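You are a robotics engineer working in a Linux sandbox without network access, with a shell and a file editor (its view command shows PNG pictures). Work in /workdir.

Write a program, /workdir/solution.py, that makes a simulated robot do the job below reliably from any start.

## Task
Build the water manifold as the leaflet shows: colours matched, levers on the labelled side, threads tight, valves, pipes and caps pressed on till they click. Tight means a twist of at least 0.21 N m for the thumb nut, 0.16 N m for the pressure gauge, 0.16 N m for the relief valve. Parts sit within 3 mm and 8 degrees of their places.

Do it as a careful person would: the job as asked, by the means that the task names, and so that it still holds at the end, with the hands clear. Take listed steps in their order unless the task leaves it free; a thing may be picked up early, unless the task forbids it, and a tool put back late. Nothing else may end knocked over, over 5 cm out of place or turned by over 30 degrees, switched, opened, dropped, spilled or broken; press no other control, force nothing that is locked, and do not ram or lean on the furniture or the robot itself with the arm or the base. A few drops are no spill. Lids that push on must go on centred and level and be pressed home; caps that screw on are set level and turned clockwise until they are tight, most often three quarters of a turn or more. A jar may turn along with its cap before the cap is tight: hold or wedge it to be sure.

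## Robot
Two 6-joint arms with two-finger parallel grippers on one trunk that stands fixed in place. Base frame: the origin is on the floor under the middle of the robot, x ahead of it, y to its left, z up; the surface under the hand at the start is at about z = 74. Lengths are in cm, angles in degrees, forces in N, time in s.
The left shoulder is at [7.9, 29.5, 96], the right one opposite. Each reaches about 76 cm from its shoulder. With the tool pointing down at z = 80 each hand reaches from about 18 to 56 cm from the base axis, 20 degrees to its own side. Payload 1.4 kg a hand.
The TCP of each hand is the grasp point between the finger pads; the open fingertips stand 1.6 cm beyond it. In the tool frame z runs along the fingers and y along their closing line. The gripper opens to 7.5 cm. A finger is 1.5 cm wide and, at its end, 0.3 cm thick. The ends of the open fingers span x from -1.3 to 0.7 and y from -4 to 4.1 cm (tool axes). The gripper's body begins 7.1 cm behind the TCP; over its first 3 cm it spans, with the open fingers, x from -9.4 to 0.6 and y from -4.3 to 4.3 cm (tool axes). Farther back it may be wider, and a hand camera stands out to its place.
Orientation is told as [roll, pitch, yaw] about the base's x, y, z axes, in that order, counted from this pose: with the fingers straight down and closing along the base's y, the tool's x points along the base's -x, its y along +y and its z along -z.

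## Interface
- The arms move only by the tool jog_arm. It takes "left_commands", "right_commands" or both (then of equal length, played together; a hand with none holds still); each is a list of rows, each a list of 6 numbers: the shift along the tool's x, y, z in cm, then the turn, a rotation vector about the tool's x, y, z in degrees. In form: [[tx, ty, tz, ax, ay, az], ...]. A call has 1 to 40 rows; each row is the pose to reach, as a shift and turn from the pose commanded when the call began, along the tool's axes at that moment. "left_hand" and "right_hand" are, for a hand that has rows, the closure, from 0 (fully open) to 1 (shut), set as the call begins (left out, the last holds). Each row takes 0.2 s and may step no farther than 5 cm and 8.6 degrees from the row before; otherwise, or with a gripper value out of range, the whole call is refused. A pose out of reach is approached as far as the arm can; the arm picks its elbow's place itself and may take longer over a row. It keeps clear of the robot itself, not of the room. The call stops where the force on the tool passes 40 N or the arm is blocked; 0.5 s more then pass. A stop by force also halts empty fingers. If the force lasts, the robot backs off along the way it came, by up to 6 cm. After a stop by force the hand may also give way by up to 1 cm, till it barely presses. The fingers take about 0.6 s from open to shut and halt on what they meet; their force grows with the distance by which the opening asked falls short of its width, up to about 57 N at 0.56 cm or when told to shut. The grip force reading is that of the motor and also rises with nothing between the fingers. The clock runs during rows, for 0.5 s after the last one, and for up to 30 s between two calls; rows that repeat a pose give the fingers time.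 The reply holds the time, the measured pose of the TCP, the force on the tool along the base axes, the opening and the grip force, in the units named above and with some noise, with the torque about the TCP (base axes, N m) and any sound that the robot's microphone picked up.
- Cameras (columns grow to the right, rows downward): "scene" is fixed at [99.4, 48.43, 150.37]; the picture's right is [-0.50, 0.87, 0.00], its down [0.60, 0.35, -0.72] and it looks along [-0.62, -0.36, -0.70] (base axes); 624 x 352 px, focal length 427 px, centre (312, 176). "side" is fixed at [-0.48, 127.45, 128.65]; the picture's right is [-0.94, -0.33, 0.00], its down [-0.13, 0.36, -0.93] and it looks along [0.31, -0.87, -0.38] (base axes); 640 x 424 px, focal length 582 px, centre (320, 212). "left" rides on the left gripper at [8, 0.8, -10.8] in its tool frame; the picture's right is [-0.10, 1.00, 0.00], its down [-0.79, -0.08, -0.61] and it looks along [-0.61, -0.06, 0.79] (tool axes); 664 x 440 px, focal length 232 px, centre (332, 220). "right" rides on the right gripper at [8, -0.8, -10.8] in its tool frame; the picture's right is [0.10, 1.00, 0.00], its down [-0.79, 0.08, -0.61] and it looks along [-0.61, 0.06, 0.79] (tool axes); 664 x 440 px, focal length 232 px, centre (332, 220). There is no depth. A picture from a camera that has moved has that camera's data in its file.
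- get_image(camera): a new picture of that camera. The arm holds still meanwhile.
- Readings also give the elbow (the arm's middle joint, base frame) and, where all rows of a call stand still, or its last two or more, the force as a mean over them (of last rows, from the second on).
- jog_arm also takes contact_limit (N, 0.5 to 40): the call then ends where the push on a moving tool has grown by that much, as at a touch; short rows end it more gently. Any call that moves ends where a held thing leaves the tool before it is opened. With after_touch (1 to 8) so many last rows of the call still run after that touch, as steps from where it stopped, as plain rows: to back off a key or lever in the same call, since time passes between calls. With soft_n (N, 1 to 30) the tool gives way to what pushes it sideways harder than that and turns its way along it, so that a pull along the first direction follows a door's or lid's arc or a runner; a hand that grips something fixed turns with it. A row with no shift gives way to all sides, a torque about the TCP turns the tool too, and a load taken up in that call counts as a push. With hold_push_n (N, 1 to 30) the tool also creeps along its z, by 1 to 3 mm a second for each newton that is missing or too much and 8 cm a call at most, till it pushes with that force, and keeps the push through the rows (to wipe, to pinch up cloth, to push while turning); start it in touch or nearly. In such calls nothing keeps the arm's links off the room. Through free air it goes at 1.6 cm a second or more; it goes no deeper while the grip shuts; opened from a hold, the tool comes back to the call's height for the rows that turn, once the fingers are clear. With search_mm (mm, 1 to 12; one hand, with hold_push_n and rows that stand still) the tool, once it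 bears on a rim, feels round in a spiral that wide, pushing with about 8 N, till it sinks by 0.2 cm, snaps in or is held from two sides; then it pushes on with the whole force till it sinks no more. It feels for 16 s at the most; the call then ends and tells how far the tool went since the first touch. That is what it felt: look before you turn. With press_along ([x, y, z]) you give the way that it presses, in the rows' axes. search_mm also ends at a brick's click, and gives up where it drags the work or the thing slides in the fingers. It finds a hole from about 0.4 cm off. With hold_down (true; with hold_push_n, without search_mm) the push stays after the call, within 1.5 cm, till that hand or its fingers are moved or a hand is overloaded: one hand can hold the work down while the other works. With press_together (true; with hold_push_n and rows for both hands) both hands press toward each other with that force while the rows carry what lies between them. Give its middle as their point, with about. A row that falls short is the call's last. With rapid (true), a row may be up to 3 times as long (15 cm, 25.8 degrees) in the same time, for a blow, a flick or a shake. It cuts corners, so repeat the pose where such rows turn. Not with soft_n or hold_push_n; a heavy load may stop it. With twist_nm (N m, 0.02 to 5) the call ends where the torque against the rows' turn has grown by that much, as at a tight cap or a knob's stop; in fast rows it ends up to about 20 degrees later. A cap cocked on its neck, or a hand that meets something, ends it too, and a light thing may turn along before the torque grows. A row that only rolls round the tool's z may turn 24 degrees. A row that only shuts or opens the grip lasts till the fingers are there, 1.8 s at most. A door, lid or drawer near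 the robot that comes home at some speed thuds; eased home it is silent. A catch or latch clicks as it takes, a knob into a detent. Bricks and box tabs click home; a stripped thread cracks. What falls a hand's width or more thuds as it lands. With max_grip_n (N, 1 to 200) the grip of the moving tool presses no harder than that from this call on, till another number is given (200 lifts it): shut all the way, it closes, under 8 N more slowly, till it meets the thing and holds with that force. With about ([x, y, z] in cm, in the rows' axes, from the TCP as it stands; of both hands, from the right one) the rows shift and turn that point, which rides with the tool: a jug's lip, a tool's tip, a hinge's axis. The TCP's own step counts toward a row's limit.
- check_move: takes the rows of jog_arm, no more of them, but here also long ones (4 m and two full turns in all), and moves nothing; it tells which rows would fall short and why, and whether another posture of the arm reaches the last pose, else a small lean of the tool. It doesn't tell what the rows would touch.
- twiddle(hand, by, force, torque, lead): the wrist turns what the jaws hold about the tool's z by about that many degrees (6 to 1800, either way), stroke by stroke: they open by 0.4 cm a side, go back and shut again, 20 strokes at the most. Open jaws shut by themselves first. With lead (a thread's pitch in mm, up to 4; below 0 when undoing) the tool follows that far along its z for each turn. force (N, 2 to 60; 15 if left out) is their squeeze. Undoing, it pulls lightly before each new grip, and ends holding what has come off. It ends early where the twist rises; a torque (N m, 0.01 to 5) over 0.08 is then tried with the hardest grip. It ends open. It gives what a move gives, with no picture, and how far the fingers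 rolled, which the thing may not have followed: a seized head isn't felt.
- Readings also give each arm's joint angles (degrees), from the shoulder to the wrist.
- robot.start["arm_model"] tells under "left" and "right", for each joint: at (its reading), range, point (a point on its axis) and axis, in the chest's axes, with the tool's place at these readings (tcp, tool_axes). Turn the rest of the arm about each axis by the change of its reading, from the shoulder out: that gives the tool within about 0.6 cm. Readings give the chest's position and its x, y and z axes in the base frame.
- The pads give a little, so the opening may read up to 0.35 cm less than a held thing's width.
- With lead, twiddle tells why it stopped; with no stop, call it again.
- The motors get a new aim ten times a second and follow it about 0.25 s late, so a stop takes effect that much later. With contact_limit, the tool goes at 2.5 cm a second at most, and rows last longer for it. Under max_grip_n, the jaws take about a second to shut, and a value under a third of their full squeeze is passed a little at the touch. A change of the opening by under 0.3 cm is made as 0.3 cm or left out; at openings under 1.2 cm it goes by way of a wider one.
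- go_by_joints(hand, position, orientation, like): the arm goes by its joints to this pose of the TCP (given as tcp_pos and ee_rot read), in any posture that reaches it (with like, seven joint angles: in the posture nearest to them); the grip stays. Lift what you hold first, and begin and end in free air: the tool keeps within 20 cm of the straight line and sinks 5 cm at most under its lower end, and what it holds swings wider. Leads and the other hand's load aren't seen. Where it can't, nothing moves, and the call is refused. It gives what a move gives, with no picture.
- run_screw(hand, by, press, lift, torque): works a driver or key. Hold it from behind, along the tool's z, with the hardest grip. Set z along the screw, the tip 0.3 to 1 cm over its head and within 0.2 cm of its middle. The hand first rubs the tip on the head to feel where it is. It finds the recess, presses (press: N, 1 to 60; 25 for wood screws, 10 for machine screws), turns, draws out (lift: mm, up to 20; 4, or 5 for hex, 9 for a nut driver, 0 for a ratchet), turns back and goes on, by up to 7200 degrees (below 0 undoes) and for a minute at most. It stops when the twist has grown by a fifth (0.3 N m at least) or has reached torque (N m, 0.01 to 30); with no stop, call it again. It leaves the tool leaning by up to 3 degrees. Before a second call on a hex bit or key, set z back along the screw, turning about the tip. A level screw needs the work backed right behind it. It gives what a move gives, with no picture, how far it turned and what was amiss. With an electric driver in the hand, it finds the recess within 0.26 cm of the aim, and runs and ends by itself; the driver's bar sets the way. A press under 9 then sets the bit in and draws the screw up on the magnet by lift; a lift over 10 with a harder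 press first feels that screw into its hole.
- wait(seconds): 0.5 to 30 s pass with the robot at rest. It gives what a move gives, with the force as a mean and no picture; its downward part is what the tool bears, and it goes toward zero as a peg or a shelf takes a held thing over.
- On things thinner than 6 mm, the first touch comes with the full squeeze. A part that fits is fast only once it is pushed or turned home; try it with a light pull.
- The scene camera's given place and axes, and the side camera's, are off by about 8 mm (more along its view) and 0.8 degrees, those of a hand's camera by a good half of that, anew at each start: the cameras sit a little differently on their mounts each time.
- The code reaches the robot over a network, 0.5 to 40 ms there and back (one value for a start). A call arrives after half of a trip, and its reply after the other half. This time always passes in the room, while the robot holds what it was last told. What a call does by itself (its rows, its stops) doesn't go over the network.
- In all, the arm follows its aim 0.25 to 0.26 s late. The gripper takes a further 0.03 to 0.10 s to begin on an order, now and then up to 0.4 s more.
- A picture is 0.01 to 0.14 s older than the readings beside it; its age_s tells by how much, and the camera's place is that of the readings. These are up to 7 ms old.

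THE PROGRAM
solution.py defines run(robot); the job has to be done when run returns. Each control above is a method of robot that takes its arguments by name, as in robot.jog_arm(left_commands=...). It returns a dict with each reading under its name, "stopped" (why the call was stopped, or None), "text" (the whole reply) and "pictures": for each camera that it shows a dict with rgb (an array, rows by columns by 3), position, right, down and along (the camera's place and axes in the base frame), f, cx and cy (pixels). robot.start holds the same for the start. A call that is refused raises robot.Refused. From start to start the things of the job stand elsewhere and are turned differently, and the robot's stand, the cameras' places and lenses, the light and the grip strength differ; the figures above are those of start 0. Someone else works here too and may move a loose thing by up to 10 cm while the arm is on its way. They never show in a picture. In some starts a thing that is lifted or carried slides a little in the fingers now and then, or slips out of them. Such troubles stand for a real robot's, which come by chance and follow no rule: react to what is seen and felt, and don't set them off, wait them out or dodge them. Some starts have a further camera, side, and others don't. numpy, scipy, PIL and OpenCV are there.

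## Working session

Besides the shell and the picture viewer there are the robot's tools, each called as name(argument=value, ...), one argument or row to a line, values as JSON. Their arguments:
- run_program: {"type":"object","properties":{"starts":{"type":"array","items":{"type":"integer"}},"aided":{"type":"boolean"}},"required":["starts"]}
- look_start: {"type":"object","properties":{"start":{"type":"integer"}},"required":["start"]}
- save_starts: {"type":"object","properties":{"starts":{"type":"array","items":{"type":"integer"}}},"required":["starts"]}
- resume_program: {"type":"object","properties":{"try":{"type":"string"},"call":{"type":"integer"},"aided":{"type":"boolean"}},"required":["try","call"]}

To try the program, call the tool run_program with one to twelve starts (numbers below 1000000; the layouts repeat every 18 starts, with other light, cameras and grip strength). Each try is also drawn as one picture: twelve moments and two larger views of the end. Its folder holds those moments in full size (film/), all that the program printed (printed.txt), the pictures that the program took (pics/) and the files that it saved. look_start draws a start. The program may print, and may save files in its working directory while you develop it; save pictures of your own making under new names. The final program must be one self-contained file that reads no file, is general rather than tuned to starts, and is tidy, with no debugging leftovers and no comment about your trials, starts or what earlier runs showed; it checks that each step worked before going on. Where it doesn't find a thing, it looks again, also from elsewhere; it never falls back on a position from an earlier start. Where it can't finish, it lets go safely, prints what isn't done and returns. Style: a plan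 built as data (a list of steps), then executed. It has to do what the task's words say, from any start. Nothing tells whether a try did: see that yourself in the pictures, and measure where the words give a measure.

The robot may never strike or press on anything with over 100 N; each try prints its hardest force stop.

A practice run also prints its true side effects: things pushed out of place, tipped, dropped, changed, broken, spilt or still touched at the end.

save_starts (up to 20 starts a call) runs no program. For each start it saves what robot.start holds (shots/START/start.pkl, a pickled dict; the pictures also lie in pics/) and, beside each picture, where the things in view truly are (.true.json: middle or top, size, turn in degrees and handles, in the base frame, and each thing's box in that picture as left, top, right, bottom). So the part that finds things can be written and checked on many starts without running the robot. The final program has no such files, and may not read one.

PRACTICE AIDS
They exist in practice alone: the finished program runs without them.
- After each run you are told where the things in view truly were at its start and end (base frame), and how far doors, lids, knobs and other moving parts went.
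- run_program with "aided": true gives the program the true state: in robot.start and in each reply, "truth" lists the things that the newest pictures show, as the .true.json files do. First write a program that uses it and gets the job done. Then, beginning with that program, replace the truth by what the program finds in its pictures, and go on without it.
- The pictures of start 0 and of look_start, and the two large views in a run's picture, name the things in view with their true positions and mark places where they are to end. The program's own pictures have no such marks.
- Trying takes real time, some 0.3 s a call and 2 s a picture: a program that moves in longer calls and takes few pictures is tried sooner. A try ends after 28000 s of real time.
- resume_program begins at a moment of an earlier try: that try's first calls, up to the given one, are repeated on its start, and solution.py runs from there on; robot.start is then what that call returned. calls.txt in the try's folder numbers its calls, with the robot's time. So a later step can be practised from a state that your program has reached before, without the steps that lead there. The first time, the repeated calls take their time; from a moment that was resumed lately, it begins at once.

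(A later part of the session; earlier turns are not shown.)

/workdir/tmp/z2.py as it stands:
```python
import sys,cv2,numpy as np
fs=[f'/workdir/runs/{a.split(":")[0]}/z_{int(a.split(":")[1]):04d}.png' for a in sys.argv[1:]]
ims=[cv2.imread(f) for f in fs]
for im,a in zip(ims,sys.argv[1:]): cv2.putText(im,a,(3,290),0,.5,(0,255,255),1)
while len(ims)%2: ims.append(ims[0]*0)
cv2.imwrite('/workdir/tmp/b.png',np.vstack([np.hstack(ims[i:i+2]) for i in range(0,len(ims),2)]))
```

```bash
cd /workdir && ./py tmp/z2.py 032_start92:196 032_start92:226 032_start92:284 032_start95:1099 032_start95:1131 032_start95:1151 032_start95:646 032_start95:683; W=170 ./lg 032_start95 621 700 "step\|sink\|press\|checkpoint"; W=170 ./lg 032_start92 880 1005 "step\|sink\|press\|checkpoint" | head -60
```

```text
[621] TROUBLE drop 3 thumb nut the thumb nut slipped out of the left hand 
[637] found thumb nut [23.71 57.5 74.79] 1.0 0.4 0.75
[637] found white lever valve [15.38 62.14 75.17] 0.0 0.26 0.11
[637] found thumb nut [17.82 66.79 75.14] 0.69 0.49 0.21
[637] survey 4 missing [] trays {1: array([0. , -5.25, 32.5 ]), -1: array([0. , -5.5 , -32.75])}
[646] TROUBLE drop 3 thumb nut the thumb nut is not where it was 
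[654] stale white lever valve [15.38 62.14 75.17]
[654] found thumb nut [20.11 62.81 75.17] 0.69 0.4 0.0
[654] survey 2 missing ['white lever valve'] trays {1: array([0. , -5.25, 32.5 ]), -1: array([0. , -5.5 , -32.75])}
[663] TROUBLE drop 3 thumb nut the thumb nut is not where it was 
[674] found thumb nut [18.8 66.97 75.15] 0.69 0.51 0.22
[674] survey 3 missing ['white lever valve'] trays {1: array([0. , -5.25, 32.5 ]), -1: array([0. , -5.5 , -32.75])}
[683] TROUBLE drop 3 thumb nut the thumb nut is not where it was 
[691] survey 2 missing ['thumb nut', 'white lever valve'] trays {1: array([0. , -5.25, 32.5 ]), -1: array([0. , -5.5 , -32.75])}
[700] found thumb nut [23.88 57.53 74.87] -1.0 0.97 0.94
[700] examined thumb nut [23.88 57.53 74.87] tilt 180 0.94 TRUE [23.5, 55.3, 74.8] tilt 180
[700] carry thumb nut [23.88 57.53 74.87] -1.0 l w2.72 35>-45 stop[28. 12.]
[880] TROUBLE drop 3 green lever valve the green lever valve slipped out of the left hand 
[896] found green lever valve [35.78 48.32 75.68] -0.0 0.65 0.63
[896] survey 4 missing ['test cap', 'blue pipe', 'red pipe', 'white pipe', 'green pipe'] trays {1: array([1.5 , -7.25, 32. ]), -1: array([-0. , -3.75, -32.5 ])}
[896] carry green lever valve [35.78 48.32 75.68] -0.0 l w3.49 -45>45 stop[36. 4.]u
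[899] track green lever valve 0.24 0.55 76 [-0. -0. -1.13 -0.06 -0.21 0.02]
[899] track green lever valve 0.21 0.53 73 [0. 0. -1.17 -0.09 -0.23 0.05]
[899] rivals [-0.46 -0.46 -0.24 0.46] [0. 0.46]
[899] TROUBLE drop 3 green lever valve the green lever valve looks different from near 
[899] carry green lever valve [35.7 48.16 75.71] 0.0 l w3.49 -15>-15 stop[41. 5.]
[902] track green lever valve 0.82 0.61 107 [-0.06 0. 0.05 0.14 0.08 0.18]
[902] track green lever valve 0.82 0.62 108 [-0.06 -0. 0.04 0.15 0.08 0.17]
[902] rivals [-0.28 -0.28 -0.28 0.9 ] [0.9 0.59]
[907] track green lever valve 0.76 0.55 198 [-0.07 0.02 0.01 -0.02 -0.01 0.06]
[907] track green lever valve 0.76 0.55 197 [-0.07 0.02 0.02 -0.02 -0.01 0.06]
[916] down [-0.09 -0.32 -0.09 0.01 -0.1 -0.1 ] open 6.1 F[1. 1. -1.]
[917] shut 3.45 3.49 [0.03 -0.36 -0.12 0.23 0.08 0.05]
[921] held 83 0.51 [0.21 0.12 -0.03 -0.04 -0. 0.09] | other 82 [0.09 0.43 -0.1 -0.05 -0. 0.1 ] 3.45
[924] held 83 0.51 [-0.31 0.2 -0.06 0.01 -0. 0. ] | other 78 [-0.15 -1. -0.12 -0.03 -0.01 0.16] 3.45
[934] carry green lever valve [42.09 7.26 75.97] 0.0 l w3.49 35>-55 stop[42. 7.]u
[937] track green lever valve 0.01 0.1 16 [-0. 0. 2.57 0.29 0.11 0.06]
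[937] track green lever valve 0.84 0.68 106 [0.01 -0. 0.23 0.9 -0.23 0.17]
[937] rivals [-0.14 -0.21 -0.21 0.99] [0.63 0.99]
[937] TROUBLE drop 3 green lever valve the green lever valve looks different from near 
[937] carry green lever valve [42.98 7.03 76.15] -0.0 l w3.49 -5>-5 stop[42. 5.]
[940] track green lever valve 0.74 0.73 110 [-0.01 -0.02 -0.22 0.03 -0.09 -0.16]
[940] track green lever valve 0.74 0.73 109 [-0.01 -0.02 -0.23 0.03 -0.09 -0.16]
[940] rivals [-0.29 -0.26 -0.26 0.59] [0.59 0.49]
[944] track green lever valve 0.72 0.71 226 [-0.05 -0.06 -0.32 -0.04 -0.12 0.12]
[944] track green lever valve 0.72 0.71 226 [-0.06 -0.05 -0.27 -0.04 -0.11 0.11]
[945] down [0.28 0.18 -0.33 -0.02 -0.02 0.04] open 5.3 F[0. 0. 1.]
[946] shut 3.46 3.49 [0.28 0.18 -0.33 -0. -0.02 0.05]
[950] held 92 0.67 [0.38 -0.06 0.51 -0. -0.03 0.01] | other 92 [0.24 1.65 0.45 0.07 -0.03 -0.02] 3.46
[953] held 93 0.67 [0.65 -0.06 -0.03 0.01 0.02 -0.03] | other 61 [0.58 0.68 -0.22 -0.32 0.01 0.27] 3.46
[963] carry green lever valve [42.04 7.38 75.97] 0.0 l w3.49 35>-55 stop[36. 13.]u
[966] track green lever valve 0.25 0.11 17 [0.01 -0. -2.87 -0.27 -0.1 0.03]
[966] track green lever valve 0.71 0.58 92 [0.02 -0. 0.85 -0.93 0.02 0.13]
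[966] rivals [-0.25 -0.24 -0.04 0.4 ] [0.4 0.24]
[971] track green lever valve 0.71 0.37 124 [0. 0. -0.34 0.04 0.13 0.02]
[971] track green lever valve 0.82 0.24 79 [-0.01 0.01 -8.92 -0.09 0.1 -0.04]
[975] down [0.12 -0.2 -0.06 -0.02 0.06 0. ] open 6.1 F[-6. -1. 2.]
[976] shut 2.29 3.49 [0.38 0.15 0.18 -0.13 0.11 -0.08]
[976] TROUBLE drop 3 green lever valve the fingers did not shut on the green lever valve as they should 
[978] carry green lever valve [41.13 7.53 76.13] 0.0 l w3.49 35>-55 stop[36. 9.]u
[981] track green lever valve 0.8 0.49 74 [0.01 -0.02 0.37 -0.16 -0.06 -0.15]
[981] track green lever valve 0.81 0.47 71 [0.01 -0.02 0.51 -0.16 -0.06 -0.15]
[981] rivals [-0.26 -0.25 -0.08 0.78] [0.78 0.6 ]
[985] track green lever valve 0.71 0.45 147 [0.06 -0. 3.31 0.15 -0.01 -0.03]
[985] track green lever valve 0.71 0.46 152 [0.06 -0. 3.22 0.14 -0.01 -0.04]
[993] down [0.07 -0.31 -0.03 0.06 0.04 0.06] open 6.1 F[0. 0. 2.]
[994] shut 2.29 3.49 [-0.33 -0.28 -0.07 0.05 -0.03 0.02]
[994] TROUBLE drop 3 green lever valve the fingers did not shut on the green lever valve as they should 
[996] carry green lever valve [40.96 7.48 75.95] 0.0 l w3.49 -10>-10 stop[43. 16.]
[999] track green lever valve 0.58 0.52 81 [0.04 -0. 5.41 0.26 0.35 0.17]
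[999] track green lever valve 0.58 0.52 81 [0.04 -0.01 5.38 0.26 0.36 0.18]
[999] rivals [-0.29 -0.24 -0.1 0.25] [0.25 0.13]
[1002] track green lever valve 0.58 0.52 164 [0.05 -0.01 0.09 0.01 0.06 0.01]
[1002] track green lever valve 0.58 0.52 166 [0.06 -0.01 0.08 0.01 0.07 0.02]
[1004] down [0.49 0.14 0.13 0.01 0.08 0.02] open 6.1 F[0. -0. 1.]
[1005] shut 2.27 3.49 [0.49 0.34 0.1 -0.09 0.1 -0.06]
[1005] TROUBLE drop 3 green lever valve the fingers did not shut on the green lever valve as they should 
```

```bash
cd /workdir; : > drops.txt; wc -l src/*.py; cat build.sh; cat lab.py | head -150
```

```text
   132 src/10_geometry.py
    69 src/20_solids.py
   184 src/25_parts.py
    33 src/27_colours.py
   228 src/30_vision.py
   259 src/35_detect.py
   150 src/40_arm.py
   115 src/45_scene.py
   264 src/50_motion.py
   247 src/60_world.py
   283 src/70_plan.py
   350 src/80_skills.py
   189 src/85_joints.py
   297 src/90_job.py
  2800 total
#!/bin/bash
cd /workdir; cat src/*.py > sol.py; python3 -m py_compile sol.py
"""dev harness: logging, checkpoints, fake robot for offline planning"""
import sys,os,pickle,time,traceback
sys.path.insert(0,'/workdir')
import sol,rec
from sol import *
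np.set_printoptions(precision=2,suppress=True,linewidth=190)
BYNAME={k.name:k for k in STOCK}
_LOG=[None]; ROBOT=[None]
def log(*a):
    if _LOG[0] is None: _LOG[0]=open('dbg.txt','a')
    print(f'[{ROBOT[0].n if ROBOT[0] else 0}]',*a,file=_LOG[0],flush=True)
class P(pickle.Pickler):
    def persistent_id(s,o):
        if isinstance(o,Kind): return ('kind',o.name)
        if isinstance(o,(rec.Rec,Replay)): return ('robot',)
class U(pickle.Unpickler):
    def persistent_load(s,p): return BYNAME[p[1]] if p[0]=='kind' else ROBOT[0]
def save(obj,name): P(open(name,'wb')).dump(obj)
def load(name):
    r=U(open(name,'rb')).load()
    if isinstance(r,tuple) and hasattr(r[1],'scene'):
        for k,v in r[1].shunned.items(): v[:]=[x for x in v if isinstance(x,tuple)]
        for a in r[1].arms:
            if a.palette and len(a.palette.table)<COLOURS:
                t=a.palette.table; a.palette.table=np.vstack([t,np.maximum(t[BRASS],t[[BLACK,BRIGHT]].max(0)//2)])
    return r
BIG=set()
def pack(*item):
    with open('pack.pkl','ab') as f: pickle.dump(item,f)
class PackP(P):
    def persistent_id(s,o):
        if isinstance(o,np.ndarray) and o.nbytes>2e5:
            import zlib; h=zlib.crc32(o.tobytes())
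            if h not in BIG: BIG.add(h); pack('big',h,zlib.compress(pickle.dumps(o),3))
            return ('big',h)
        return P.persistent_id(s,o)
def checkpoint(state,tag=''):
    import io,zlib; b=io.BytesIO(); PackP(b).dump((ROBOT[0].n,state)); pack('ck',ROBOT[0].n,zlib.compress(b.getvalue(),3)); log('checkpoint',tag)
def picture(im):
    import cv2
    if isinstance(ROBOT[0],Replay): cv2.imwrite(f'z_{ROBOT[0].n:04d}.png',im[:,:,::-1])
    else: pack('z',ROBOT[0].n,cv2.imencode('.jpg',np.ascontiguousarray(im[:,:,::-1]),[cv2.IMWRITE_JPEG_QUALITY,88])[1].tobytes())
def unpack(run):
    import io,zlib,cv2; big={}
    class V(U):
        def persistent_load(s,p): return big[p[1]] if p[0]=='big' else U.persistent_load(s,p)
    with open(run+'/pack.pkl','rb') as f:
        while True:
            try: k,n,b=pickle.load(f)
            except (EOFError,pickle.UnpicklingError): break
            if k=='big': big[n]=pickle.loads(zlib.decompress(b))
            elif k=='ck': save(V(io.BytesIO(zlib.decompress(b))).load(),f'{run}/ck_{n}.pkl')
            else: cv2.imwrite(f'{run}/z_{n:04d}.png',cv2.imdecode(np.frombuffer(b,np.uint8),1))
def begin(robot):
    """wraps the robot; gives the saved state when resumed"""
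    ROBOT[0]=rec.Rec(robot)
    if robot.start['time']>0:
        n,state=load(open('/workdir/resume.txt').read().strip()); ROBOT[0].n=n
        return ROBOT[0],state
    return ROBOT[0],None
class Fake:
    """a robot that stands still, for offline planning"""
    def __init__(s,start=0): s.start=pickle.load(open(f'/workdir/shots/{start}/start.pkl','rb'))
    def wait(s,**k): return s.start
    def get_image(s,camera): return s.start
def tw(a,b):
    d=twist_between(a,b); return np.r_[d[:3]/DEG,d[3:]]
def debug(shot,bodies,p,tag='',half=4.5):
    import show,cv2
    if ROBOT[0] is None: return
    im=np.hstack([show.zoom(shot,[],p,half,300),show.zoom(shot,bodies,p,half,300)])
    cv2.putText(im,tag,(50,14),0,.5,(0,255,255),1); picture(im)
LAST={}; FORCE={}; PLATE0=[None]
def heard(r): return ' '.join(l for l in r['text'].split('\n') if l.startswith('heard'))
def log_force(arm,F,r):
    FORCE[arm.side]=F; LAST[0]=r
    if ROBOT[0]: watch_yaws(r)
    if r.get('time',0)>CAP_S[0]: raise TimeUp()
    if ROBOT[0] and (r.get('stopped') and 'twist' not in r['stopped'] or heard(r) and 'snap' not in heard(r)): log('   !!',arm.side,r.get('stopped'),heard(r),F)
def force(arm): return 'F'+str(FORCE[arm.side].round(0))
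def truth(arm,kind=None):
    """true places of things of the held kind that are near the tool, from the plate's middle"""
    kind=kind or (arm.held and arm.held.kind); T=LAST[0].get('truth') or []
    for t in T:
        if 'plate' in t['name']: PLATE0[0]=np.array([*t['centre'][:2],74])
    if not kind or PLATE0[0] is None: return ''
    c=[t for t in T if t['name']==kind.name and size(np.array(t['centre'])-arm.told[:3,3])<12]
    if not c: return ''
    t=min(c,key=lambda t:size(np.array(t['centre'])-arm.told[:3,3]))
    return 'T(%.1f %.1f %.1f t%d y%d)'%(*(np.array(t['centre'])-PLATE0[0])[:2],t['foot_top_z'][0]-74,t['tilt'],t['yaw'])
def log_plan(costs,hops,n):
    if hops>1: log('  plan failed: start',np.isfinite(costs[0]).sum((1,2)),'goal',np.isfinite(costs[1]).sum((1,2)),'stops',len(costs)-2,'checked',n)
def lean(T): return round(np.degrees(np.arccos(-T[2,2].clip(-1,1)))*np.sign(T[2,0]))
def carry_text(c): return f"{c.arm.side[0]} w{c.grasp.width} {lean(c.start@c.grasp.frame)}>{lean(c.end@c.grasp.frame)}"+(' SHOVE' if c.shove else '')+('' if c.final else f" stop{c.end[:2,3].round()}{'u' if c.end[2,2]>.9 else ''}")
def log_carry(fitting,part,c): log(' carry',part.kind.name,part.centre,round(part.frame[2,2],2),carry_text(c))
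T0=time.time()
def rss():
    import resource; return resource.getrusage(resource.RUSAGE_SELF).ru_maxrss//1024
def log_step(job,fitting):
    if ROBOT[0]: checkpoint(job,f'== {fitting.name} sim {LAST[0]["time"] if LAST else 0}')
def log_trouble(fitting,t): log('TROUBLE',fitting and fitting.name,t,'' if isinstance(t,Trouble) else traceback.format_exc())
def log_survey(job,shots):
    log('survey',len(shots),'missing',[k.name for k in job.scene.missing()],'trays',{k:tw(job.scene.plate,v)[2:5] for k,v in job.scene.trays.items()})
def true_part(part):
    c=[t for t in LAST[0].get('truth') or [] if t['name']==part.kind.name]
    if not c: return ''
    t=min(c,key=lambda t:size(np.array(t['centre'])-part.centre)); return f"TRUE {t['centre']} tilt {t['tilt']}"
DROP=[0]; RNG=np.random.default_rng(os.getpid())
def debug_drop(arm):
    if not DROP[0]: return
    DROP[0]-=1; tool=shifted(arm.tool,[*RNG.uniform(-2,2,2),RNG.uniform(0,2)]); sc=arm.scene
    things=[apply(f,s.centre) for k,f in sc.trays.items() for s in PEGS[k]]+[apply(f,p) for f in sc.trays.values() for p in [(13.8,0,0),(0,12.3,0),(0,-12.3,0),(5,12.3,0),(-5,-12.3,0),(-5,12.3,0),(5,-12.3,0)]]
    things=sorted(things,key=lambda p:size(p-arm.load[:3,3])+RNG.uniform(0,8))
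    for p,a in itertools.product(things,RNG.permutation([-45,-30,-15,0,30])):
        t=tool@pose(rotation=about(Y,a*DEG)); c=apply(t@arm.hold,arm.held.kind.middle); low=apply(t@arm.hold,arm.held.kind.corners)[:,2].min()
        t=shifted(t,[*(p-c)[:2]+RNG.uniform(-1,1,2),77.5-low]); j=arm.solve(t)
        if arm.chain.margin(j)>3*DEG and arm.gap_at(j,sc.obstacles(arm.held),arm.width+1.5)>1: arm.travel(t); break
    log(' DROP',arm.held.kind.name,arm.load[:3,3],'tilt',round(np.degrees(np.arccos(arm.load[2,2].clip(-1,1)))))
    arm.play([arm.command]*2,arm.width+1.5); arm.shift(3*Z); arm.check(arm.play([arm.command]*3,0.0))
def true_yaw(kind):
    T=LAST[0].get('truth') or []; p=[t for t in T if 'plate' in t['name']]; c=[t for t in T if t['name']==kind.name]
    return f"TRUE {(c[0]['yaw']-p[0]['yaw']+180)%360-180:.1f} (plate {p[0]['yaw']})" if p and c else ''
YAWS={}
def watch_yaws(r):
    for t in r.get('truth') or []:
        if 'lever' in t['name'] and 79.7<t['foot_top_z'][0]<80.1:
            if abs(YAWS.get(t['name'],999)-t['yaw'])>2: log('   YAW',t['name'],t['yaw']); YAWS[t['name']]=t['yaw']
def debug_examine(shots,found,part):
    import show,cv2
    if ROBOT[0] is None: return
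    im=np.hstack([show.zoom(sh,[f.body for f in found],part.centre,4.5,200) for sh in shots]); picture(np.pad(im,((0,100),(0,0),(0,0))))
def mode():
    m=dict(l.split() for l in open('/workdir/drops.txt') if l.strip()); return m.get(os.getcwd().split('start')[-1],'')
def debug_twist(job,fitting,goal):
    if ROBOT[0] and mode()=='twist' and fitting.name.startswith('valve') and fitting.name not in job.parts:
        goal[:]=goal@pose(rotation=about(Z,[12,-9,0,20][fitting.port]*DEG))
class TimeUp(BaseException): pass
CAP_S=[3600]
for _n in 'true_yaw debug_examine debug_twist true_part debug_drop log tw debug heard log_force force truth log_plan log_carry log_step log_trouble log_survey'.split(): setattr(sol,_n,globals()[_n])
def replay_shot(run,n,arm):
    """the Shot that arm.look() gave at call n of a recorded run"""
    import dev
    for m,cam,p,last in dev.shots(run):
        if m==n:
            p=dict(p); p['rgb']=dev.rgb(p)
            class R:
                def wait(s,**k): return last
                def get_image(s,camera): return {'pictures':{camera:p}}
            arm.robot=R(); arm.joints=None; sh=arm.look(); return sh,p.get('truth')
def main(robot,steps=None,only=None):
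```

```bash
cd /workdir; cat src/60_world.py
```

```text
# ---------------------------------------------------------------- calibration on the fingers and the plate

def table_map(shot, image, height, origin, shape, cell):
    """An image's values on a level grid; rows run along x, columns along y. Unseen cells are NaN."""
    xs, ys = np.meshgrid(*(origin[k] + cell * np.arange(shape[k]) for k in (0, 1)), indexing="ij")
    points = np.dstack([xs, ys, np.full(shape, height)])
    return np.where(shot.shows(points), shot.sample(image, shot.project(points)), np.nan)


def on_table(frame):
    return pose([*frame[:2, 3], TABLE], about(Z, heading(frame)))


def search_plate(shot):
    """The plate's rough pose from one picture, or None."""
    origin, cell = np.array([10.0, -50.0]), 0.5
    grey = np.nan_to_num(table_map(shot, shot.odds(GREY), TABLE + PLATE_TOP, origin, (120, 200), cell) - 0.5)
    xs, ys = np.meshgrid(*[cell * np.arange(-42, 43)] * 2, indexing="ij")
    best = (0.3, None)
    for yaw in np.arange(-90, 90, 3) * DEG:
        across, along = xs * math.cos(yaw) + ys * math.sin(yaw), ys * math.cos(yaw) - xs * math.sin(yaw)
        out = np.maximum(abs(across) - PLATE_WIDTH / 2, abs(along) - PLATE_LENGTH / 2)
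        kernel = (out < 0) / (out < 0).sum() - ((out > 0) & (out < 2)) / ((out > 0) & (out < 2)).sum()
        score = cv2.filter2D(grey, -1, kernel, borderType=cv2.BORDER_CONSTANT)
        if score.max() > best[0]:
            cells = np.array(np.unravel_index(score.argmax(), score.shape))
            best = (score.max(), pose([*(origin + cell * cells), TABLE], turn(yaw * Z)))
    return best[1]


def sight_plate(arm, shot, plate):
    """Fits the plate to a picture, both from where it should be and from where it seems to be.

    Gives a fit with what it tells of the camera's pose, or None if too little of the outline shows for that.
    """
    spread = arm.calibration.uncertainty(shot.told[0], shot.camera)
    doubt = 4 * math.sqrt(np.trace(spread[:3, :3]) + np.trace(spread[3:, 3:]) / 400) * shot.focal
    reaches = [reach for reach in (25, 16, 10, 6) if reach < doubt] + [6, 4, 2.5, 1.5]
    fits = [refine([shot], PLATE, plate, carried(4 * spread, shot.origin, plate[:3, 3]), (), reaches, 5)]
    if (guess := search_plate(shot)) is not None:
        fits.append(refine([shot], PLATE, guess, spreads(4, 3, 2, 2), (), (16, 10, 6, 4, 2.5, 1.5), 5))
    for fit in fits:
        spread = carried(np.linalg.inv(fit.information + 1e-3 * np.eye(6)), fit.frame[:3, 3], shot.origin)
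        log('  plate view', fit.hits, fit.total, np.sqrt(np.diag(spread)[3:]))
        if fit.hits > max(30, 0.85 * fits[-1].hits) and fit.share > 0.5 and np.trace(spread[3:, 3:]) < 1.5:
            fit.information = np.linalg.inv(spread)
            return fit
    return None


def sight_fingers(arm, shots):
    """Finds the camera's true place on the hand from the outline of the open fingers."""
    solids = [Solid(apply(frame, solid.corners), BLACK)
              for _, frame in hand_bodies(arm.width)[:2] for solid in FINGER[:2]]
    hilts = [(FINGER[2:], frame) for _, frame in hand_bodies(arm.width)[:2]]
    views = [copy.copy(shot) for shot in shots]
    for view in views:
        view.camera, view.hand = arm.told_lens, []
    points, _, normals, _, _ = outline(views[0], solids, np.eye(4), hilts, 3.0)
    normals, points = normals[points[:, 0] > -1.5], points[points[:, 0] > -1.5]
    light = np.mean([np.log(cv2.GaussianBlur(view.rgb[..., 0].astype(np.float32), (0, 0), 1) + 10) for view in views], 0)
    best = (-np.inf, None)
    for depth in np.arange(-2.4, 2.5, 0.15):
        shifts = (lattice(0.08, 25) + depth * Z) @ arm.told_lens[:3, :3].T
        pixels = views[0].project(points + shifts[:, None])
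        outer, inner = (Shot.sample(light, pixels + side * normals) for side in (2, -2))
        scores = np.clip(outer - inner, -0.2, 0.6).mean(1)
        if scores.max() > best[0]:
            best = (scores.max(), shifts[scores.argmax()])
    shift = best[1]
    spread = carried(spreads(0.3, 0.3, 0.4, 0.4), arm.told_lens[:3, 3], np.zeros(3))
    fit = refine(views, solids, pose(shift), spread, hilts, (8, 6, 4, 2.5, 1.5))
    log('fingers', round(fit.share, 2), tw(np.eye(4), fit.frame))
    if fit.share < 0.4:
        raise Trouble(f"the {arm.side} camera does not show its fingers clearly")
    arm.lens = inverse(fit.frame) @ arm.told_lens
    return fit


def plate_information(shot, plate, rim):
    """About how much these points of the plate's rim would tell of the camera's pose."""
    pixels = shot.project(rim)
    ends = abs(apply(inverse(plate), rim)[:, 1]) > PLATE_LENGTH / 2 - 0.1
    slopes = []
    for axis, use in ((plate[:3, 1], np.ones(len(rim), bool)), (plate[:3, 0], ends)):
        normals = unit((shot.project(rim + 0.1 * axis) - pixels) @ [[0, -1], [1, 0]])
        slopes.append(edge_misses(pose(shot.origin), shot, (rim - shot.origin)[use], pixels[use], normals[use])[1])
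    slopes = np.vstack(slopes)
    return 4 * slopes.T @ slopes


def telling_view(arm, plate, shot, random):
    """The pose, among many that show the plate well, that adds most to the arm's calibration."""
    count = 1500
    targets = apply(plate, np.c_[random.uniform(-4, 4, count), random.uniform(-10, 10, count), np.zeros(count)])
    tools, rays = arm.aimed(targets, random.uniform(19, 30, count), random.uniform(-100, 100, count) * DEG,
                            random.uniform(-40, 15, count) * DEG, random.uniform(-30, 30, count) * DEG, -20 * DEG)
    joints = arm.solve(tools)
    rim = apply(plate, [(x * PLATE_WIDTH / 2, y * PLATE_LENGTH / 2, PLATE_TOP)
                        for x in (-1, 1) for y in np.linspace(-1, 1, 8)])
    view, costs = copy.copy(shot), np.full(count, 50.0)
    for k in np.flatnonzero((arm.chain.margin(joints) > 4 * DEG) & (rays[:, 2] < -0.8))[:150]:
        view.camera = tools[k] @ arm.lens
        seen = view.shows(rim)
        if seen.sum() >= 11 and seen[[0, 7, 8, 15]].sum() >= 3:
            spread = arm.calibration.uncertainty(joints[k], view.camera)
            gain = spread @ plate_information(view, plate, rim[seen])
            costs[k] = -np.linalg.slogdet(np.eye(6) + gain)[1]
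    return arm.first_free(tools, costs)


def calibrate(arm, scene, views=9):
    """Looks at the plate from many postures till the arm knows where its camera and fingers are."""
    random, shots, anchored = np.random.default_rng(0), [], scene.plate is not None
    for x, y, yaw in [(27, 12, -10), (24, 20, 0), (30, 0, -20), (32, 25, -30), (22, 5, 10)]:
        arm.travel(tool_pose((x, y * arm.sign, 96), yaw * arm.sign * DEG, -10 * DEG))
        shots.append(arm.look())
        guess = search_plate(shots[-1])
        fit = None if guess is None else refine(shots[-1:], PLATE, guess, spreads(3, 3, 2, 1.5), (), (16, 10, 6, 3), 5)
        if fit and fit.share > 0.5:
            break
    else:
        raise Trouble("the mounting plate is nowhere to be seen")
    for tries_left in range(2 * views, -1, -1):
        shot = shots[-1]
        sighting = sight_plate(arm, shot, scene.plate if anchored else fit.frame)
        if not anchored:
            scene.plate, anchored = on_table((sighting or fit).frame), sighting is not None
            scene.leaflet = leaflet_at(scene.plate @ pose(15.5 * X), 10)
        if sighting:
            arm.calibration.learn(shot.told, scene.plate @ inverse(sighting.frame) @ shot.camera, sighting.information)
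            scene.trunk = arm.calibration.foot
        if arm.calibration.agreeing >= (views if tries_left else views - 3):
            return sight_fingers(arm, shots)
        arm.travel(telling_view(arm, scene.plate, shot, random))
        shots.append(arm.look())
    raise Trouble(f"the {arm.side} camera could not be calibrated on the plate")


def place_trunk(arms, scene):
    """Puts the robot's own body into the scene, between the two arms' feet."""
    told = np.array([arm.chain.points[0] for arm in arms])
    true = np.array([apply(arm.calibration.foot, arm.chain.points[0]) for arm in arms])
    rotation = about(Z, angle_about(Z, told[0] - told[1], true[0] - true[1]))
    scene.trunk = pose((true.mean(0) - rotation @ told.mean(0)) * [1, 1, 0], rotation)


def park(arm):
    """Takes the hand out of the way, high up at the arm's own side."""
    place = arm.calibration.foot @ tool_pose((27, 42 * arm.sign, 98), 20 * arm.sign * DEG)
    if size(twist_between(arm.tool, place)) > 3:
        arm.travel(place, None if arm.held else OPEN)


# ---------------------------------------------------------------- keeping track of the table

def well_shown(shot, scene, places):
    """Which places of the table a picture shows from near enough and from above."""
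    towards = places - shot.origin
    distance = np.linalg.norm(towards, axis=1)
    good = shot.shows(places) & shot.shows(places + 4 * Z) & (distance < 36) & (towards[:, 2] < -0.62 * distance)
    blocked = cast([(TRUNK, scene.trunk), *scene.leaflet], shot.origin, unit(towards[good] + 2 * Z))[0]
    good[good] = blocked > distance[good]
    return good


def scan(arm, scene, places, random, times=2, most=9):
    """Takes pictures till nearly all places have been shown so many times."""
    needs, shots = np.full(len(places), float(times)), []
    view = arm.look()
    while len(shots) < most and needs.sum() > 0.015 * len(places):
        count = 1200
        targets = random.choice(places, count, p=needs / needs.sum())
        tools, _ = arm.aimed(targets, random.uniform(22, 30, count), random.uniform(-110, 110, count) * DEG,
                             random.uniform(-40, 20, count) * DEG, random.uniform(-25, 25, count) * DEG)
        gains = np.zeros(count)
        for k in np.flatnonzero((arm.margin(tools) > 4 * DEG) & (tools[:, 2, 3] > TABLE + 11))[:160]:
            view.camera = tools[k] @ arm.lens
            gains[k] = needs ** 2 @ well_shown(view, scene, places)
        if gains.max() < 0.01 * len(places):
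            break
        arm.travel(arm.first_free(tools, -10 * gains / gains.max()), OPEN)
        shots.append(arm.look())
        needs = np.maximum(needs - well_shown(shots[-1], scene, places), 0)
    return shots


def table_places(scene):
    """Places on the table, all round the plate, at which loose parts may lie."""
    places = apply(scene.plate, np.c_[tuple(combinations(np.arange(-22, 19, 2.0), np.arange(-56, 57, 2.0), [0]))])
    (stand,), foot = scene.leaflet[0]
    behind = stand.distance(apply(inverse(foot), places + Z)) < 0
    return places[~behind & (apply(inverse(scene.trunk), places)[:, 0] > 14)]


def leaflet_at(frame, spare):
    """The room that the leaflet's stand takes behind the middle of its foot edge, with some to spare."""
    half = LEAFLET_WIDTH / 2 + spare
    return [([Solid([(LEAFLET_SLOPE * z + depth, y, z) for z in (0, LEAFLET_HEIGHT + spare) for y in (-half, half)
                     for depth in (-min(spare, 3.5), 25)], WHITE)], frame)]


def search_leaflet(shots, scene):
    """The pose of the leaflet's foot edge, where the table's wood ends behind the plate; None if it is not seen."""
    cell, shape = 0.5, (70, 170)
    origin = scene.plate[:2, 3] + [0, -42]
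    maps = np.array([table_map(shot, shot.odds(WOOD), TABLE, origin, shape, cell) - 0.5 for shot in shots])
    wood = np.nansum(maps, 0) / (np.isfinite(maps).sum(0) + 0.5)
    xs, ys = np.meshgrid(*[cell * np.arange(-52, 53)] * 2, indexing="ij")
    best = (0.4, None)
    for yaw in heading(scene.plate) + np.arange(-20, 21) * DEG:
        across = xs * math.cos(yaw) + ys * math.sin(yaw)
        out = np.maximum(-across, abs(ys * math.cos(yaw) - xs * math.sin(yaw)) - LEAFLET_WIDTH / 2)
        inside, around = (out < 0) & (across < 2), (out > 0) & (out < 2) & (across < 2)
        score = cv2.filter2D(wood, -1, around / around.sum() - inside / inside.sum(), borderType=cv2.BORDER_CONSTANT)
        if score.max() > best[0]:
            cells = np.array(np.unravel_index(score.argmax(), score.shape))
            best = (score.max(), pose([*(origin + cell * cells), TABLE], about(Z, yaw)))
    log('leaflet', round(best[0], 2), None if best[1] is None else tw(np.eye(4), inverse(scene.plate) @ best[1]))
    return best[1]


def search_tray(shots, scene, side):
    """The pose of the tray on one side of the plate, from the shade along its rim; None if there is none."""
    cell, shape = 0.25, (220, 240)
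    origin = scene.plate[:2, 3] + [-30, 35 * side - 30]
    ridges = []
    for shot in shots:
        light = np.log(cv2.GaussianBlur(shot.rgb[..., 0].astype(np.float32), (0, 0), 0.8) + 10)
        flat = table_map(shot, light, TABLE + 0.6, origin, shape, cell)
        ridges.append([np.clip(ndimage.uniform_filter1d(np.nan_to_num(flat), 9, axis) - flat, 0, 0.15)
                       + 0 * ndimage.correlate1d(flat, np.ones(9), axis) for axis in (0, 1)])
    ridges = np.nansum(ridges, 0) / (np.isfinite(ridges).sum(0) + 0.5)
    xs, ys = np.meshgrid(*[cell * np.arange(-72, 73)] * 2, indexing="ij")
    best = (0.025, None)
    for yaw in heading(scene.plate) + np.arange(-12, 12.5, 1.5) * DEG:
        across = abs(xs * math.cos(yaw) + ys * math.sin(yaw)) - TRAY_LENGTH / 2 + 0.25
        along = abs(ys * math.cos(yaw) - xs * math.sin(yaw)) - TRAY_WIDTH / 2 + 0.25
        kernels = [np.exp(-(a / 0.45) ** 2) * (b < 0) for a, b in ((across, along), (along, across))]
        score = sum(cv2.filter2D(ridge, -1, kernel / kernel.sum() / 2, borderType=cv2.BORDER_CONSTANT)
                    for ridge, kernel in zip(ridges, kernels))
        if score.max() > best[0]:
            cells = np.array(np.unravel_index(score.argmax(), score.shape))
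            best = (score.max(), pose([*(origin + cell * cells), TABLE], about(Z, yaw)))
    return best[1]
```

```bash
cd /workdir; cat src/70_plan.py
```

```text
# ---------------------------------------------------------------- choosing arms, grasps and stops on the way

TIP_CORNERS = np.array([(0.65, 0, FINGERTIP), (-0.72, 0, FINGERTIP)])
LOWEST = hand_balls(4.0)[ConvexHull(hand_balls(4.0)[:, :3]).vertices]
SKEW, STEEP_SKEW = 0.2, 0.45


@dataclass(eq=False)
class Grasp:
    """A pose of the tool in a part's axes, with the opening on the part and the one that clears it."""
    frame: np.ndarray
    width: float
    span: float
    cost: float


@functools.cache
def grasps_of(kind):
    """The grasps in which nothing but the finger pads touches the part."""
    found, skin = [], np.vstack([solid.skin(0.25) for solid in kind.solids])
    skin = skin if kind.keyed else np.vstack([skin, apply(SPINS[2], skin)])
    for grip in kind.grips:
        leans = [0] if grip.endwise else [lean for lean in range(-175, 181, 5)
                                          if grip.leans[0] <= abs(lean) <= grip.leans[1]]
        for spin, lean, roll in itertools.product(grip.turns, leans, (90, -90) if grip.endwise else [0]):
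            frame = tool_pose((0, 0, grip.height), spin * DEG, lean * DEG, roll * DEG)
            sideways = frame[:3, 1] * np.sign(frame[0, 1]) * grip.offset
            frame = shifted(frame, sideways - frame[:3, 2] * (FINGERTIP - grip.depth) - frame[:3, 0] * PAD_MIDDLE)
            if abs(lean) > 40:
                inward = unit(frame[:3, 2] * [1, 1, 0])
                frame = shifted(frame, -inward * max((apply(frame, TIP_CORNERS) @ inward).max() - grip.depth - 0.1, 0))
            points = apply(inverse(frame), skin)
            points[:, 1] = abs(points[:, 1])
            beyond = points[points[:, 1] > grip.width / 2 + grip.bulge] - Y * grip.width / 2
            if all((solid.distance(beyond + shift * X) > 0).all() for solid in FINGER_ROOM for shift in (-0.2, 0.2)):
                found.append(Grasp(frame, grip.width, grip.width if kind is BAR else 2 * points[:, 1].max(), grip.cost))
    return found


def stances(kind, frame):
    """All poses in which a part looks the same as in this one."""
    return frame[..., None, :, :] @ (SPINS[:1] if kind.keyed else SPINS)


def reach_costs(arm, tools, rises, skew=SKEW):
    """About what it costs the arm to stand at these heights over each pose; infinite where it cannot.

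    The skew is how steep the fingers' closing line may be.
    """
    costs = np.full(tools.shape[:-2], np.inf, np.float32)
    likely = (abs(tools[..., 2, 1]) < skew) & (tools[..., 2, 2] < 0.2)
    lowest = (tools[likely][:, 2, :3] @ LOWEST[:, :3].T - LOWEST[:, 3]).min(-1) + tools[likely][:, 2, 3]
    likely[likely] = lowest > TABLE + 0.1
    if likely.any():
        tools = tools[likely]
        usual = arm.solve(arm.calibration.foot @ tool_pose((42, 12 * arm.sign, 79), pitch=-15 * DEG))
        links = inverse(arm.calibration.arm_error(usual)) @ tools @ inverse(arm.link_to_tool)
        joints = np.array([arm.chain.backward(shifted(links, rise * Z)) for rise in rises])
        margin = arm.chain.margin(joints).min(0)
        costs[likely] = np.where(margin > 3.5 * DEG, 2 * np.exp(-margin / (5 * DEG))
                                 + leaning(tools) ** 2 + 6 * abs(tools[:, 2, 1])
                                 + 0.08 * np.nan_to_num(joints[0, :, 5]) ** 2, np.inf)
    return costs


def room(arm, tool, width, obstacles, rise):
    """The hand's least gap on its way up from a pose; below zero if it touches there or cannot reach."""
    up = arm.scene.way_up(tool)
    joints = arm.solve(shifted(tool, [0 * up, rise / 2 * up, rise * up]))
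    if arm.chain.margin(joints).min() < 3 * DEG:
        return -1.0
    spheres = arm.balls_at(joints[0], width)
    if obstacles.gap(spheres, 0.1) < 0.08 or arm.own_gap(joints, width) < 0.1:
        return -1.0
    return obstacles.gap(np.vstack([spheres + [*height * up, 0] for height in np.arange(0.7, rise + 0.7, 0.8)]), 1.0)


@dataclass
class Carry:
    """One carry of a part, or a mere shove with open fingers. The poses are the part's, turned as the grasp needs it."""
    part: Part
    arm: Arm
    grasp: Grasp
    start: np.ndarray
    end: np.ndarray
    final: bool = False
    shove: bool = False


class HemmedIn(Trouble):
    """No hand finds room round a loose part."""


def free_spots(arms, scene, part):
    """A few places on the bare table at which a part may be set down: before the plate, and near each arm."""
    spots = apply(scene.plate, np.c_[tuple(combinations(np.arange(-20, 10, 1.5), np.arange(-54, 55, 1.5), [0]))])
    spots[:, 2] = scene.floor(spots)
    obstacles, radius = scene.obstacles(part), part.kind.reach + 1.2
    ring = turned(about(Z, np.arange(16) * math.pi / 8), X * radius)
    around = np.vstack([balls(np.vstack([ring, ring * 0.65, ring * 0.3]) + 0.7 * Z, 0.3), [[0, 0, radius + 2, radius]]])
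    wishes = [apply(scene.plate, (x, y, 0)) for x, y in [(-11, 0), (-11, 9), (-11, -9), (-16, 0)]]
    wishes += [apply(arm.calibration.foot, (x, y * arm.sign, TABLE)) for arm in arms for x, y in [(30, 8), (38, 30)]]
    chosen = []
    for wish in wishes:
        for spot in spots[np.argsort(np.linalg.norm(spots - wish, axis=1))[:150]]:
            if all(size(spot - other) > 3.5 for other in chosen) and obstacles.gap(around + [*spot, 0], 0.4) > 0.3:
                chosen.append(spot)
                break
    return chosen


def free_stops(arms, scene, part):
    """Poses in which a part may be set down on its way.

    The table leaves the hand too little room for a quarter turn, so a squat part may be left to tip the last bit itself.
    """
    kind, obstacles = part.kind, scene.obstacles(part)
    if kind is BAR:
        frames = [scene.plate @ pose(-back * X) for back in (7.5, 10, 13, 16)]
        return [frame for frame in frames if obstacles.gap(placed(frame, balls(kind.skin + 0.5 * Z, 0))) > 0.4]
    rests = kind.rests + [kind.resting(tilt) for tilt in (10, 100) if kind.squat and part.frame[2, 2] < 0.5]
    frames = [pose(rotation=about(Z, yaw * DEG)) @ rest for rest in rests
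              for yaw in (range(0, 360, 20) if kind.keyed or abs(rest[2, 2]) < 0.99 else [0])]
    return [shifted(frame, spot) for spot in free_spots(arms, scene, part) for frame in frames]


def unsteady(kind, frames):
    """Whether a part that is let go in these poses may tip or roll."""
    return kind.squat & (abs(frames[..., 2, 2]) < 0.99) | (kind in PIPES.values()) & (frames[..., 2, 2] > 0.9)


def plan_stop(arms, scene, arm):
    """Where the arm can set down the part that it holds, as it holds it."""
    part, obstacles = arm.held, scene.obstacles(arm.held)
    poses = stances(part.kind, np.array(free_stops(arms, scene, part))).reshape(-1, 4, 4)
    tools = poses @ inverse(arm.hold)
    costs = reach_costs(arm, tools, [0, 5]) + 2.0 * unsteady(part.kind, poses)
    for k in np.argsort(costs)[:min(np.isfinite(costs).sum(), 200)]:
        if room(arm, tools[k], min(arm.width + 1, OPEN), obstacles, 5.0) > 0.2:
            return poses[k]
    raise Trouble(f"the {arm.side} arm finds no place to set the {part.kind.name} down")


def skew_for(part):
    return STEEP_SKEW if part.kind.propped(part.frame) else SKEW


def first_grasps(arms, part, skew=STEEP_SKEW):
    """The ways in which an arm reaches a part where it lies, cheapest first, as the arm, the grasp and the part's pose."""
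    grasps, starts = grasps_of(part.kind), stances(part.kind, part.frame)
    tools = starts @ np.array([grasp.frame for grasp in grasps])[:, None]
    costs = np.array([reach_costs(arm, tools, [0, 5], skew) for arm in arms]) + [[grasp.cost] for grasp in grasps]
    order = np.transpose(np.unravel_index(np.argsort(costs, None)[:np.isfinite(costs).sum()], costs.shape))
    return [(arms[side], grasps[grasp], starts[stance]) for side, grasp, stance in order[:1500]]


def grasp_room(arm, grasp, frame, obstacles):
    return room(arm, frame @ grasp.frame, min(grasp.span + 0.8, OPEN), obstacles, 5.0)


def plan_aside(arms, scene, part, away_from):
    """How to move a part to the open table just as it lies, well away from a point; None if that cannot be done."""
    obstacles = scene.obstacles(part)
    spots = [spot for spot in free_spots(arms, scene, part) if size(spot - away_from) > 9]
    roomy = (option for option in first_grasps(arms, part) if spots and grasp_room(*option, obstacles) > 0.1)
    for arm, grasp, start in itertools.islice(roomy, 20):
        level = shifted(start, -np.r_[part.centre[:2], apply(start, part.kind.corners)[:, 2].min()])
        ends = np.vstack([shifted(SPINS @ level, spot) for spot in spots])
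        costs = reach_costs(arm, ends @ grasp.frame, [0, 5], STEEP_SKEW)
        for end in ends[np.argsort(costs)[:min(np.isfinite(costs).sum(), 30)]]:
            if grasp_room(arm, grasp, end, obstacles) > 0.2:
                return Carry(part, arm, grasp, start, end)
    return None


def plan_clearing(arms, scene, part):
    """How to take away a loose neighbour that is in the hand's way to a part; None if that would not help."""
    loose = [other for other in scene.parts if not other.mounted and other is not part]
    fixed, near = scene.obstacles(part, *loose), [other for other in loose if size(other.centre - part.centre) < 14]
    roomy = (option for option in first_grasps(arms, part, skew_for(part)) if grasp_room(*option, fixed) > 0.1)
    hindrances = [[other for other in near if grasp_room(*option, Obstacles([other.body], 0.0)) < 0.5]
                  for option in itertools.islice(roomy, 30)]
    if not all(hindrances):
        return None
    carries = (plan_aside(arms, scene, other, part.centre) for other in dict.fromkeys(sum(sorted(hindrances, key=len), [])))
    return next(filter(None, carries), None)


def plan_shove(arms, scene, part):
    """How to push a part that is hemmed in out into the open, with the fingertips over the trays' rim."""
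    obstacles = scene.obstacles(part)
    core = balls(apply(part.frame, Z * np.linspace(0.5, part.kind.height - 0.5, 6)[:, None]), 0.4)
    for (arm, grasp, start), far in itertools.product(first_grasps(arms, part), (3.5, -3.5)):
        tool, width = start @ grasp.frame, min(grasp.span + 0.8, OPEN)
        push = far * unit(tool[:3, 1] * [1, 1, 0])
        raised = shifted(tool, Z * max(TABLE + TRAY_RIM + 0.25 - apply(tool, TIP_CORNERS)[:, 2].min(), 0))
        if (all(obstacles.gap(core + [*share * push, 0]) > 0 for share in (0.2, 0.4, 0.7, 1))
                and all(room(arm, shifted(raised, share * push), width, obstacles, 4.0) > 0.1 for share in (0, 0.5, 1))):
            return Carry(part, arm, Grasp(inverse(start) @ raised, grasp.width, grasp.span, 0.0), start,
                         shifted(start, push), shove=True)
    raise HemmedIn(f"no hand can get at the {part.kind.name}")


def plan_carry(arms, scene, part, goal, joint, shunned):
    """The first carry on the cheapest way that brings a part to its goal, by way of stops on the table if need be.

    At the goal the hand needs the room and the strength that the joint asks. The shunned poses of the tool, each with
    its arm and with 0 for the start or 1 for the goal, are those that have failed; poses like them cost more.
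    """
    kind, obstacles, rise, stroke = part.kind, scene.obstacles(part), joint.rise + 1.5, joint.spins
    grasps = grasps_of(kind)
    frames, extra = np.array([grasp.frame for grasp in grasps]), np.float32([grasp.cost for grasp in grasps])

    def priced(poses, rises, skew=SKEW):
        tools = stances(kind, np.array(poses))[:, None] @ frames[:, None]
        return np.stack([reach_costs(arm, tools, rises, skew) + extra[:, None] / 2 for arm in arms], 1)

    if not part.mounted and sum(node == 0 for _, node, _ in shunned) > 1 and (carry := plan_clearing(arms, scene, part)):
        return carry
    poses = [part.frame, goal]
    costs = np.vstack([priced([part.frame], [0, 5], skew_for(part)), priced([goal], [0, 3 if part.mounted else rise])])
    costs[1] = np.mean([np.roll(costs[1], -k, -1) for k in range(stroke + 1)], 0) * 2
    costs[1] += [np.nan_to_num(joint.strain(arm, stances(kind, goal) @ frames[:, None], goal[:3, 3])) for arm in arms]
    for arm, node, tool in shunned:
        alike = np.einsum("...ij,ij", (stances(kind, poses[node]) @ frames[:, None])[..., :3, :3], tool[:3, :3]) > 2.8
        costs[node] += 0.8 * alike * (node == 0)
        costs[node, arms.index(arm)] += 0.8 * alike
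    checked = set()

    def holds(node, side, grasp):
        """Puts the hand's room into a grasp's cost at a place. Gives whether the cost stays as it was."""
        entry = (node, side, grasp, costs[node, side, grasp].argmin())
        if entry in checked:
            return True
        checked.add(entry)
        tools = stances(kind, poses[node])[(entry[3] + np.arange(stroke + 1 if node == 1 else 1)) % 24] @ frames[grasp]
        width, gap = min(grasps[grasp].span + (0.5 if node == 1 else 0.8), OPEN), 1.0
        for tool, height in zip(tools, [rise if node == 1 else 5.0] + [0.5] * stroke):
            gap = min(gap, room(arms[side], tool, width, obstacles, height)) if gap > 0 else gap
        costs[entry] += np.inf if gap < 0.08 else (1 - gap) ** 2 + 6 * math.exp(-gap / 0.2) * (gap < 1)
        return gap >= 1

    for hops, limit in [(1, np.inf)] if part.mounted else [(1, 5.0), (5, np.inf)]:
        if hops > 1:
            poses += free_stops(arms, scene, part)
            costs = np.vstack([costs, *[priced([stop], [2.5]) + np.float32(2 * unsteady(kind, stop)) for stop in poses[2:]]])
        least = costs.min(-1).reshape(len(poses), -1)
        for _ in range(4000):
            total, way = cheapest_way(least, hops)
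            if not total < limit:
                break
            entries = [(node, *divmod(link, len(grasps))) for a, link, b in way for node in (a, b)]
            if all([holds(*entry) for entry in entries]):
                (_, side, grasp), (node, _, _) = entries[:2]
                start, end = (stances(kind, poses[k])[costs[k, side, grasp].argmin()] for k in (0, node))
                return Carry(part, arms[side], grasps[grasp], start, end, node == 1)
            for node, side, grasp in entries:
                least[node, side * len(grasps) + grasp] = costs[node, side, grasp].min()
        log_plan(costs, hops, len(checked))
    if not part.mounted and np.isfinite(costs[1]).any():
        return plan_aside(arms, scene, part, part.centre) or plan_clearing(arms, scene, part) or plan_shove(arms, scene, part)
    raise Trouble(f"no arm can bring the {kind.name} to its place")


def cheapest_way(costs, hops):
    """The cheapest chain of (place, grasp, place) from place 0 to place 1, given each grasp's cost at each place."""
    reached, trail, best = np.r_[0.0, np.full(len(costs) - 1, np.inf)], [], (np.inf, [])
    while len(trail) < hops and reached.min() < best[0]:
        taken = reached[:, None] + costs
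        put = taken.min(0) + costs
        trail.append((taken.argmin(0), put.argmin(1)))
        reached = put.min(1)
        if reached[1] < best[0]:
            way, node = [], 1
            for sources, links in trail[::-1]:
                way.insert(0, (sources[links[node]], links[node], node))
                node = way[0][0]
            best = (reached[1], way)
        reached[:2] = np.inf
        reached += 3.0
    return best
```

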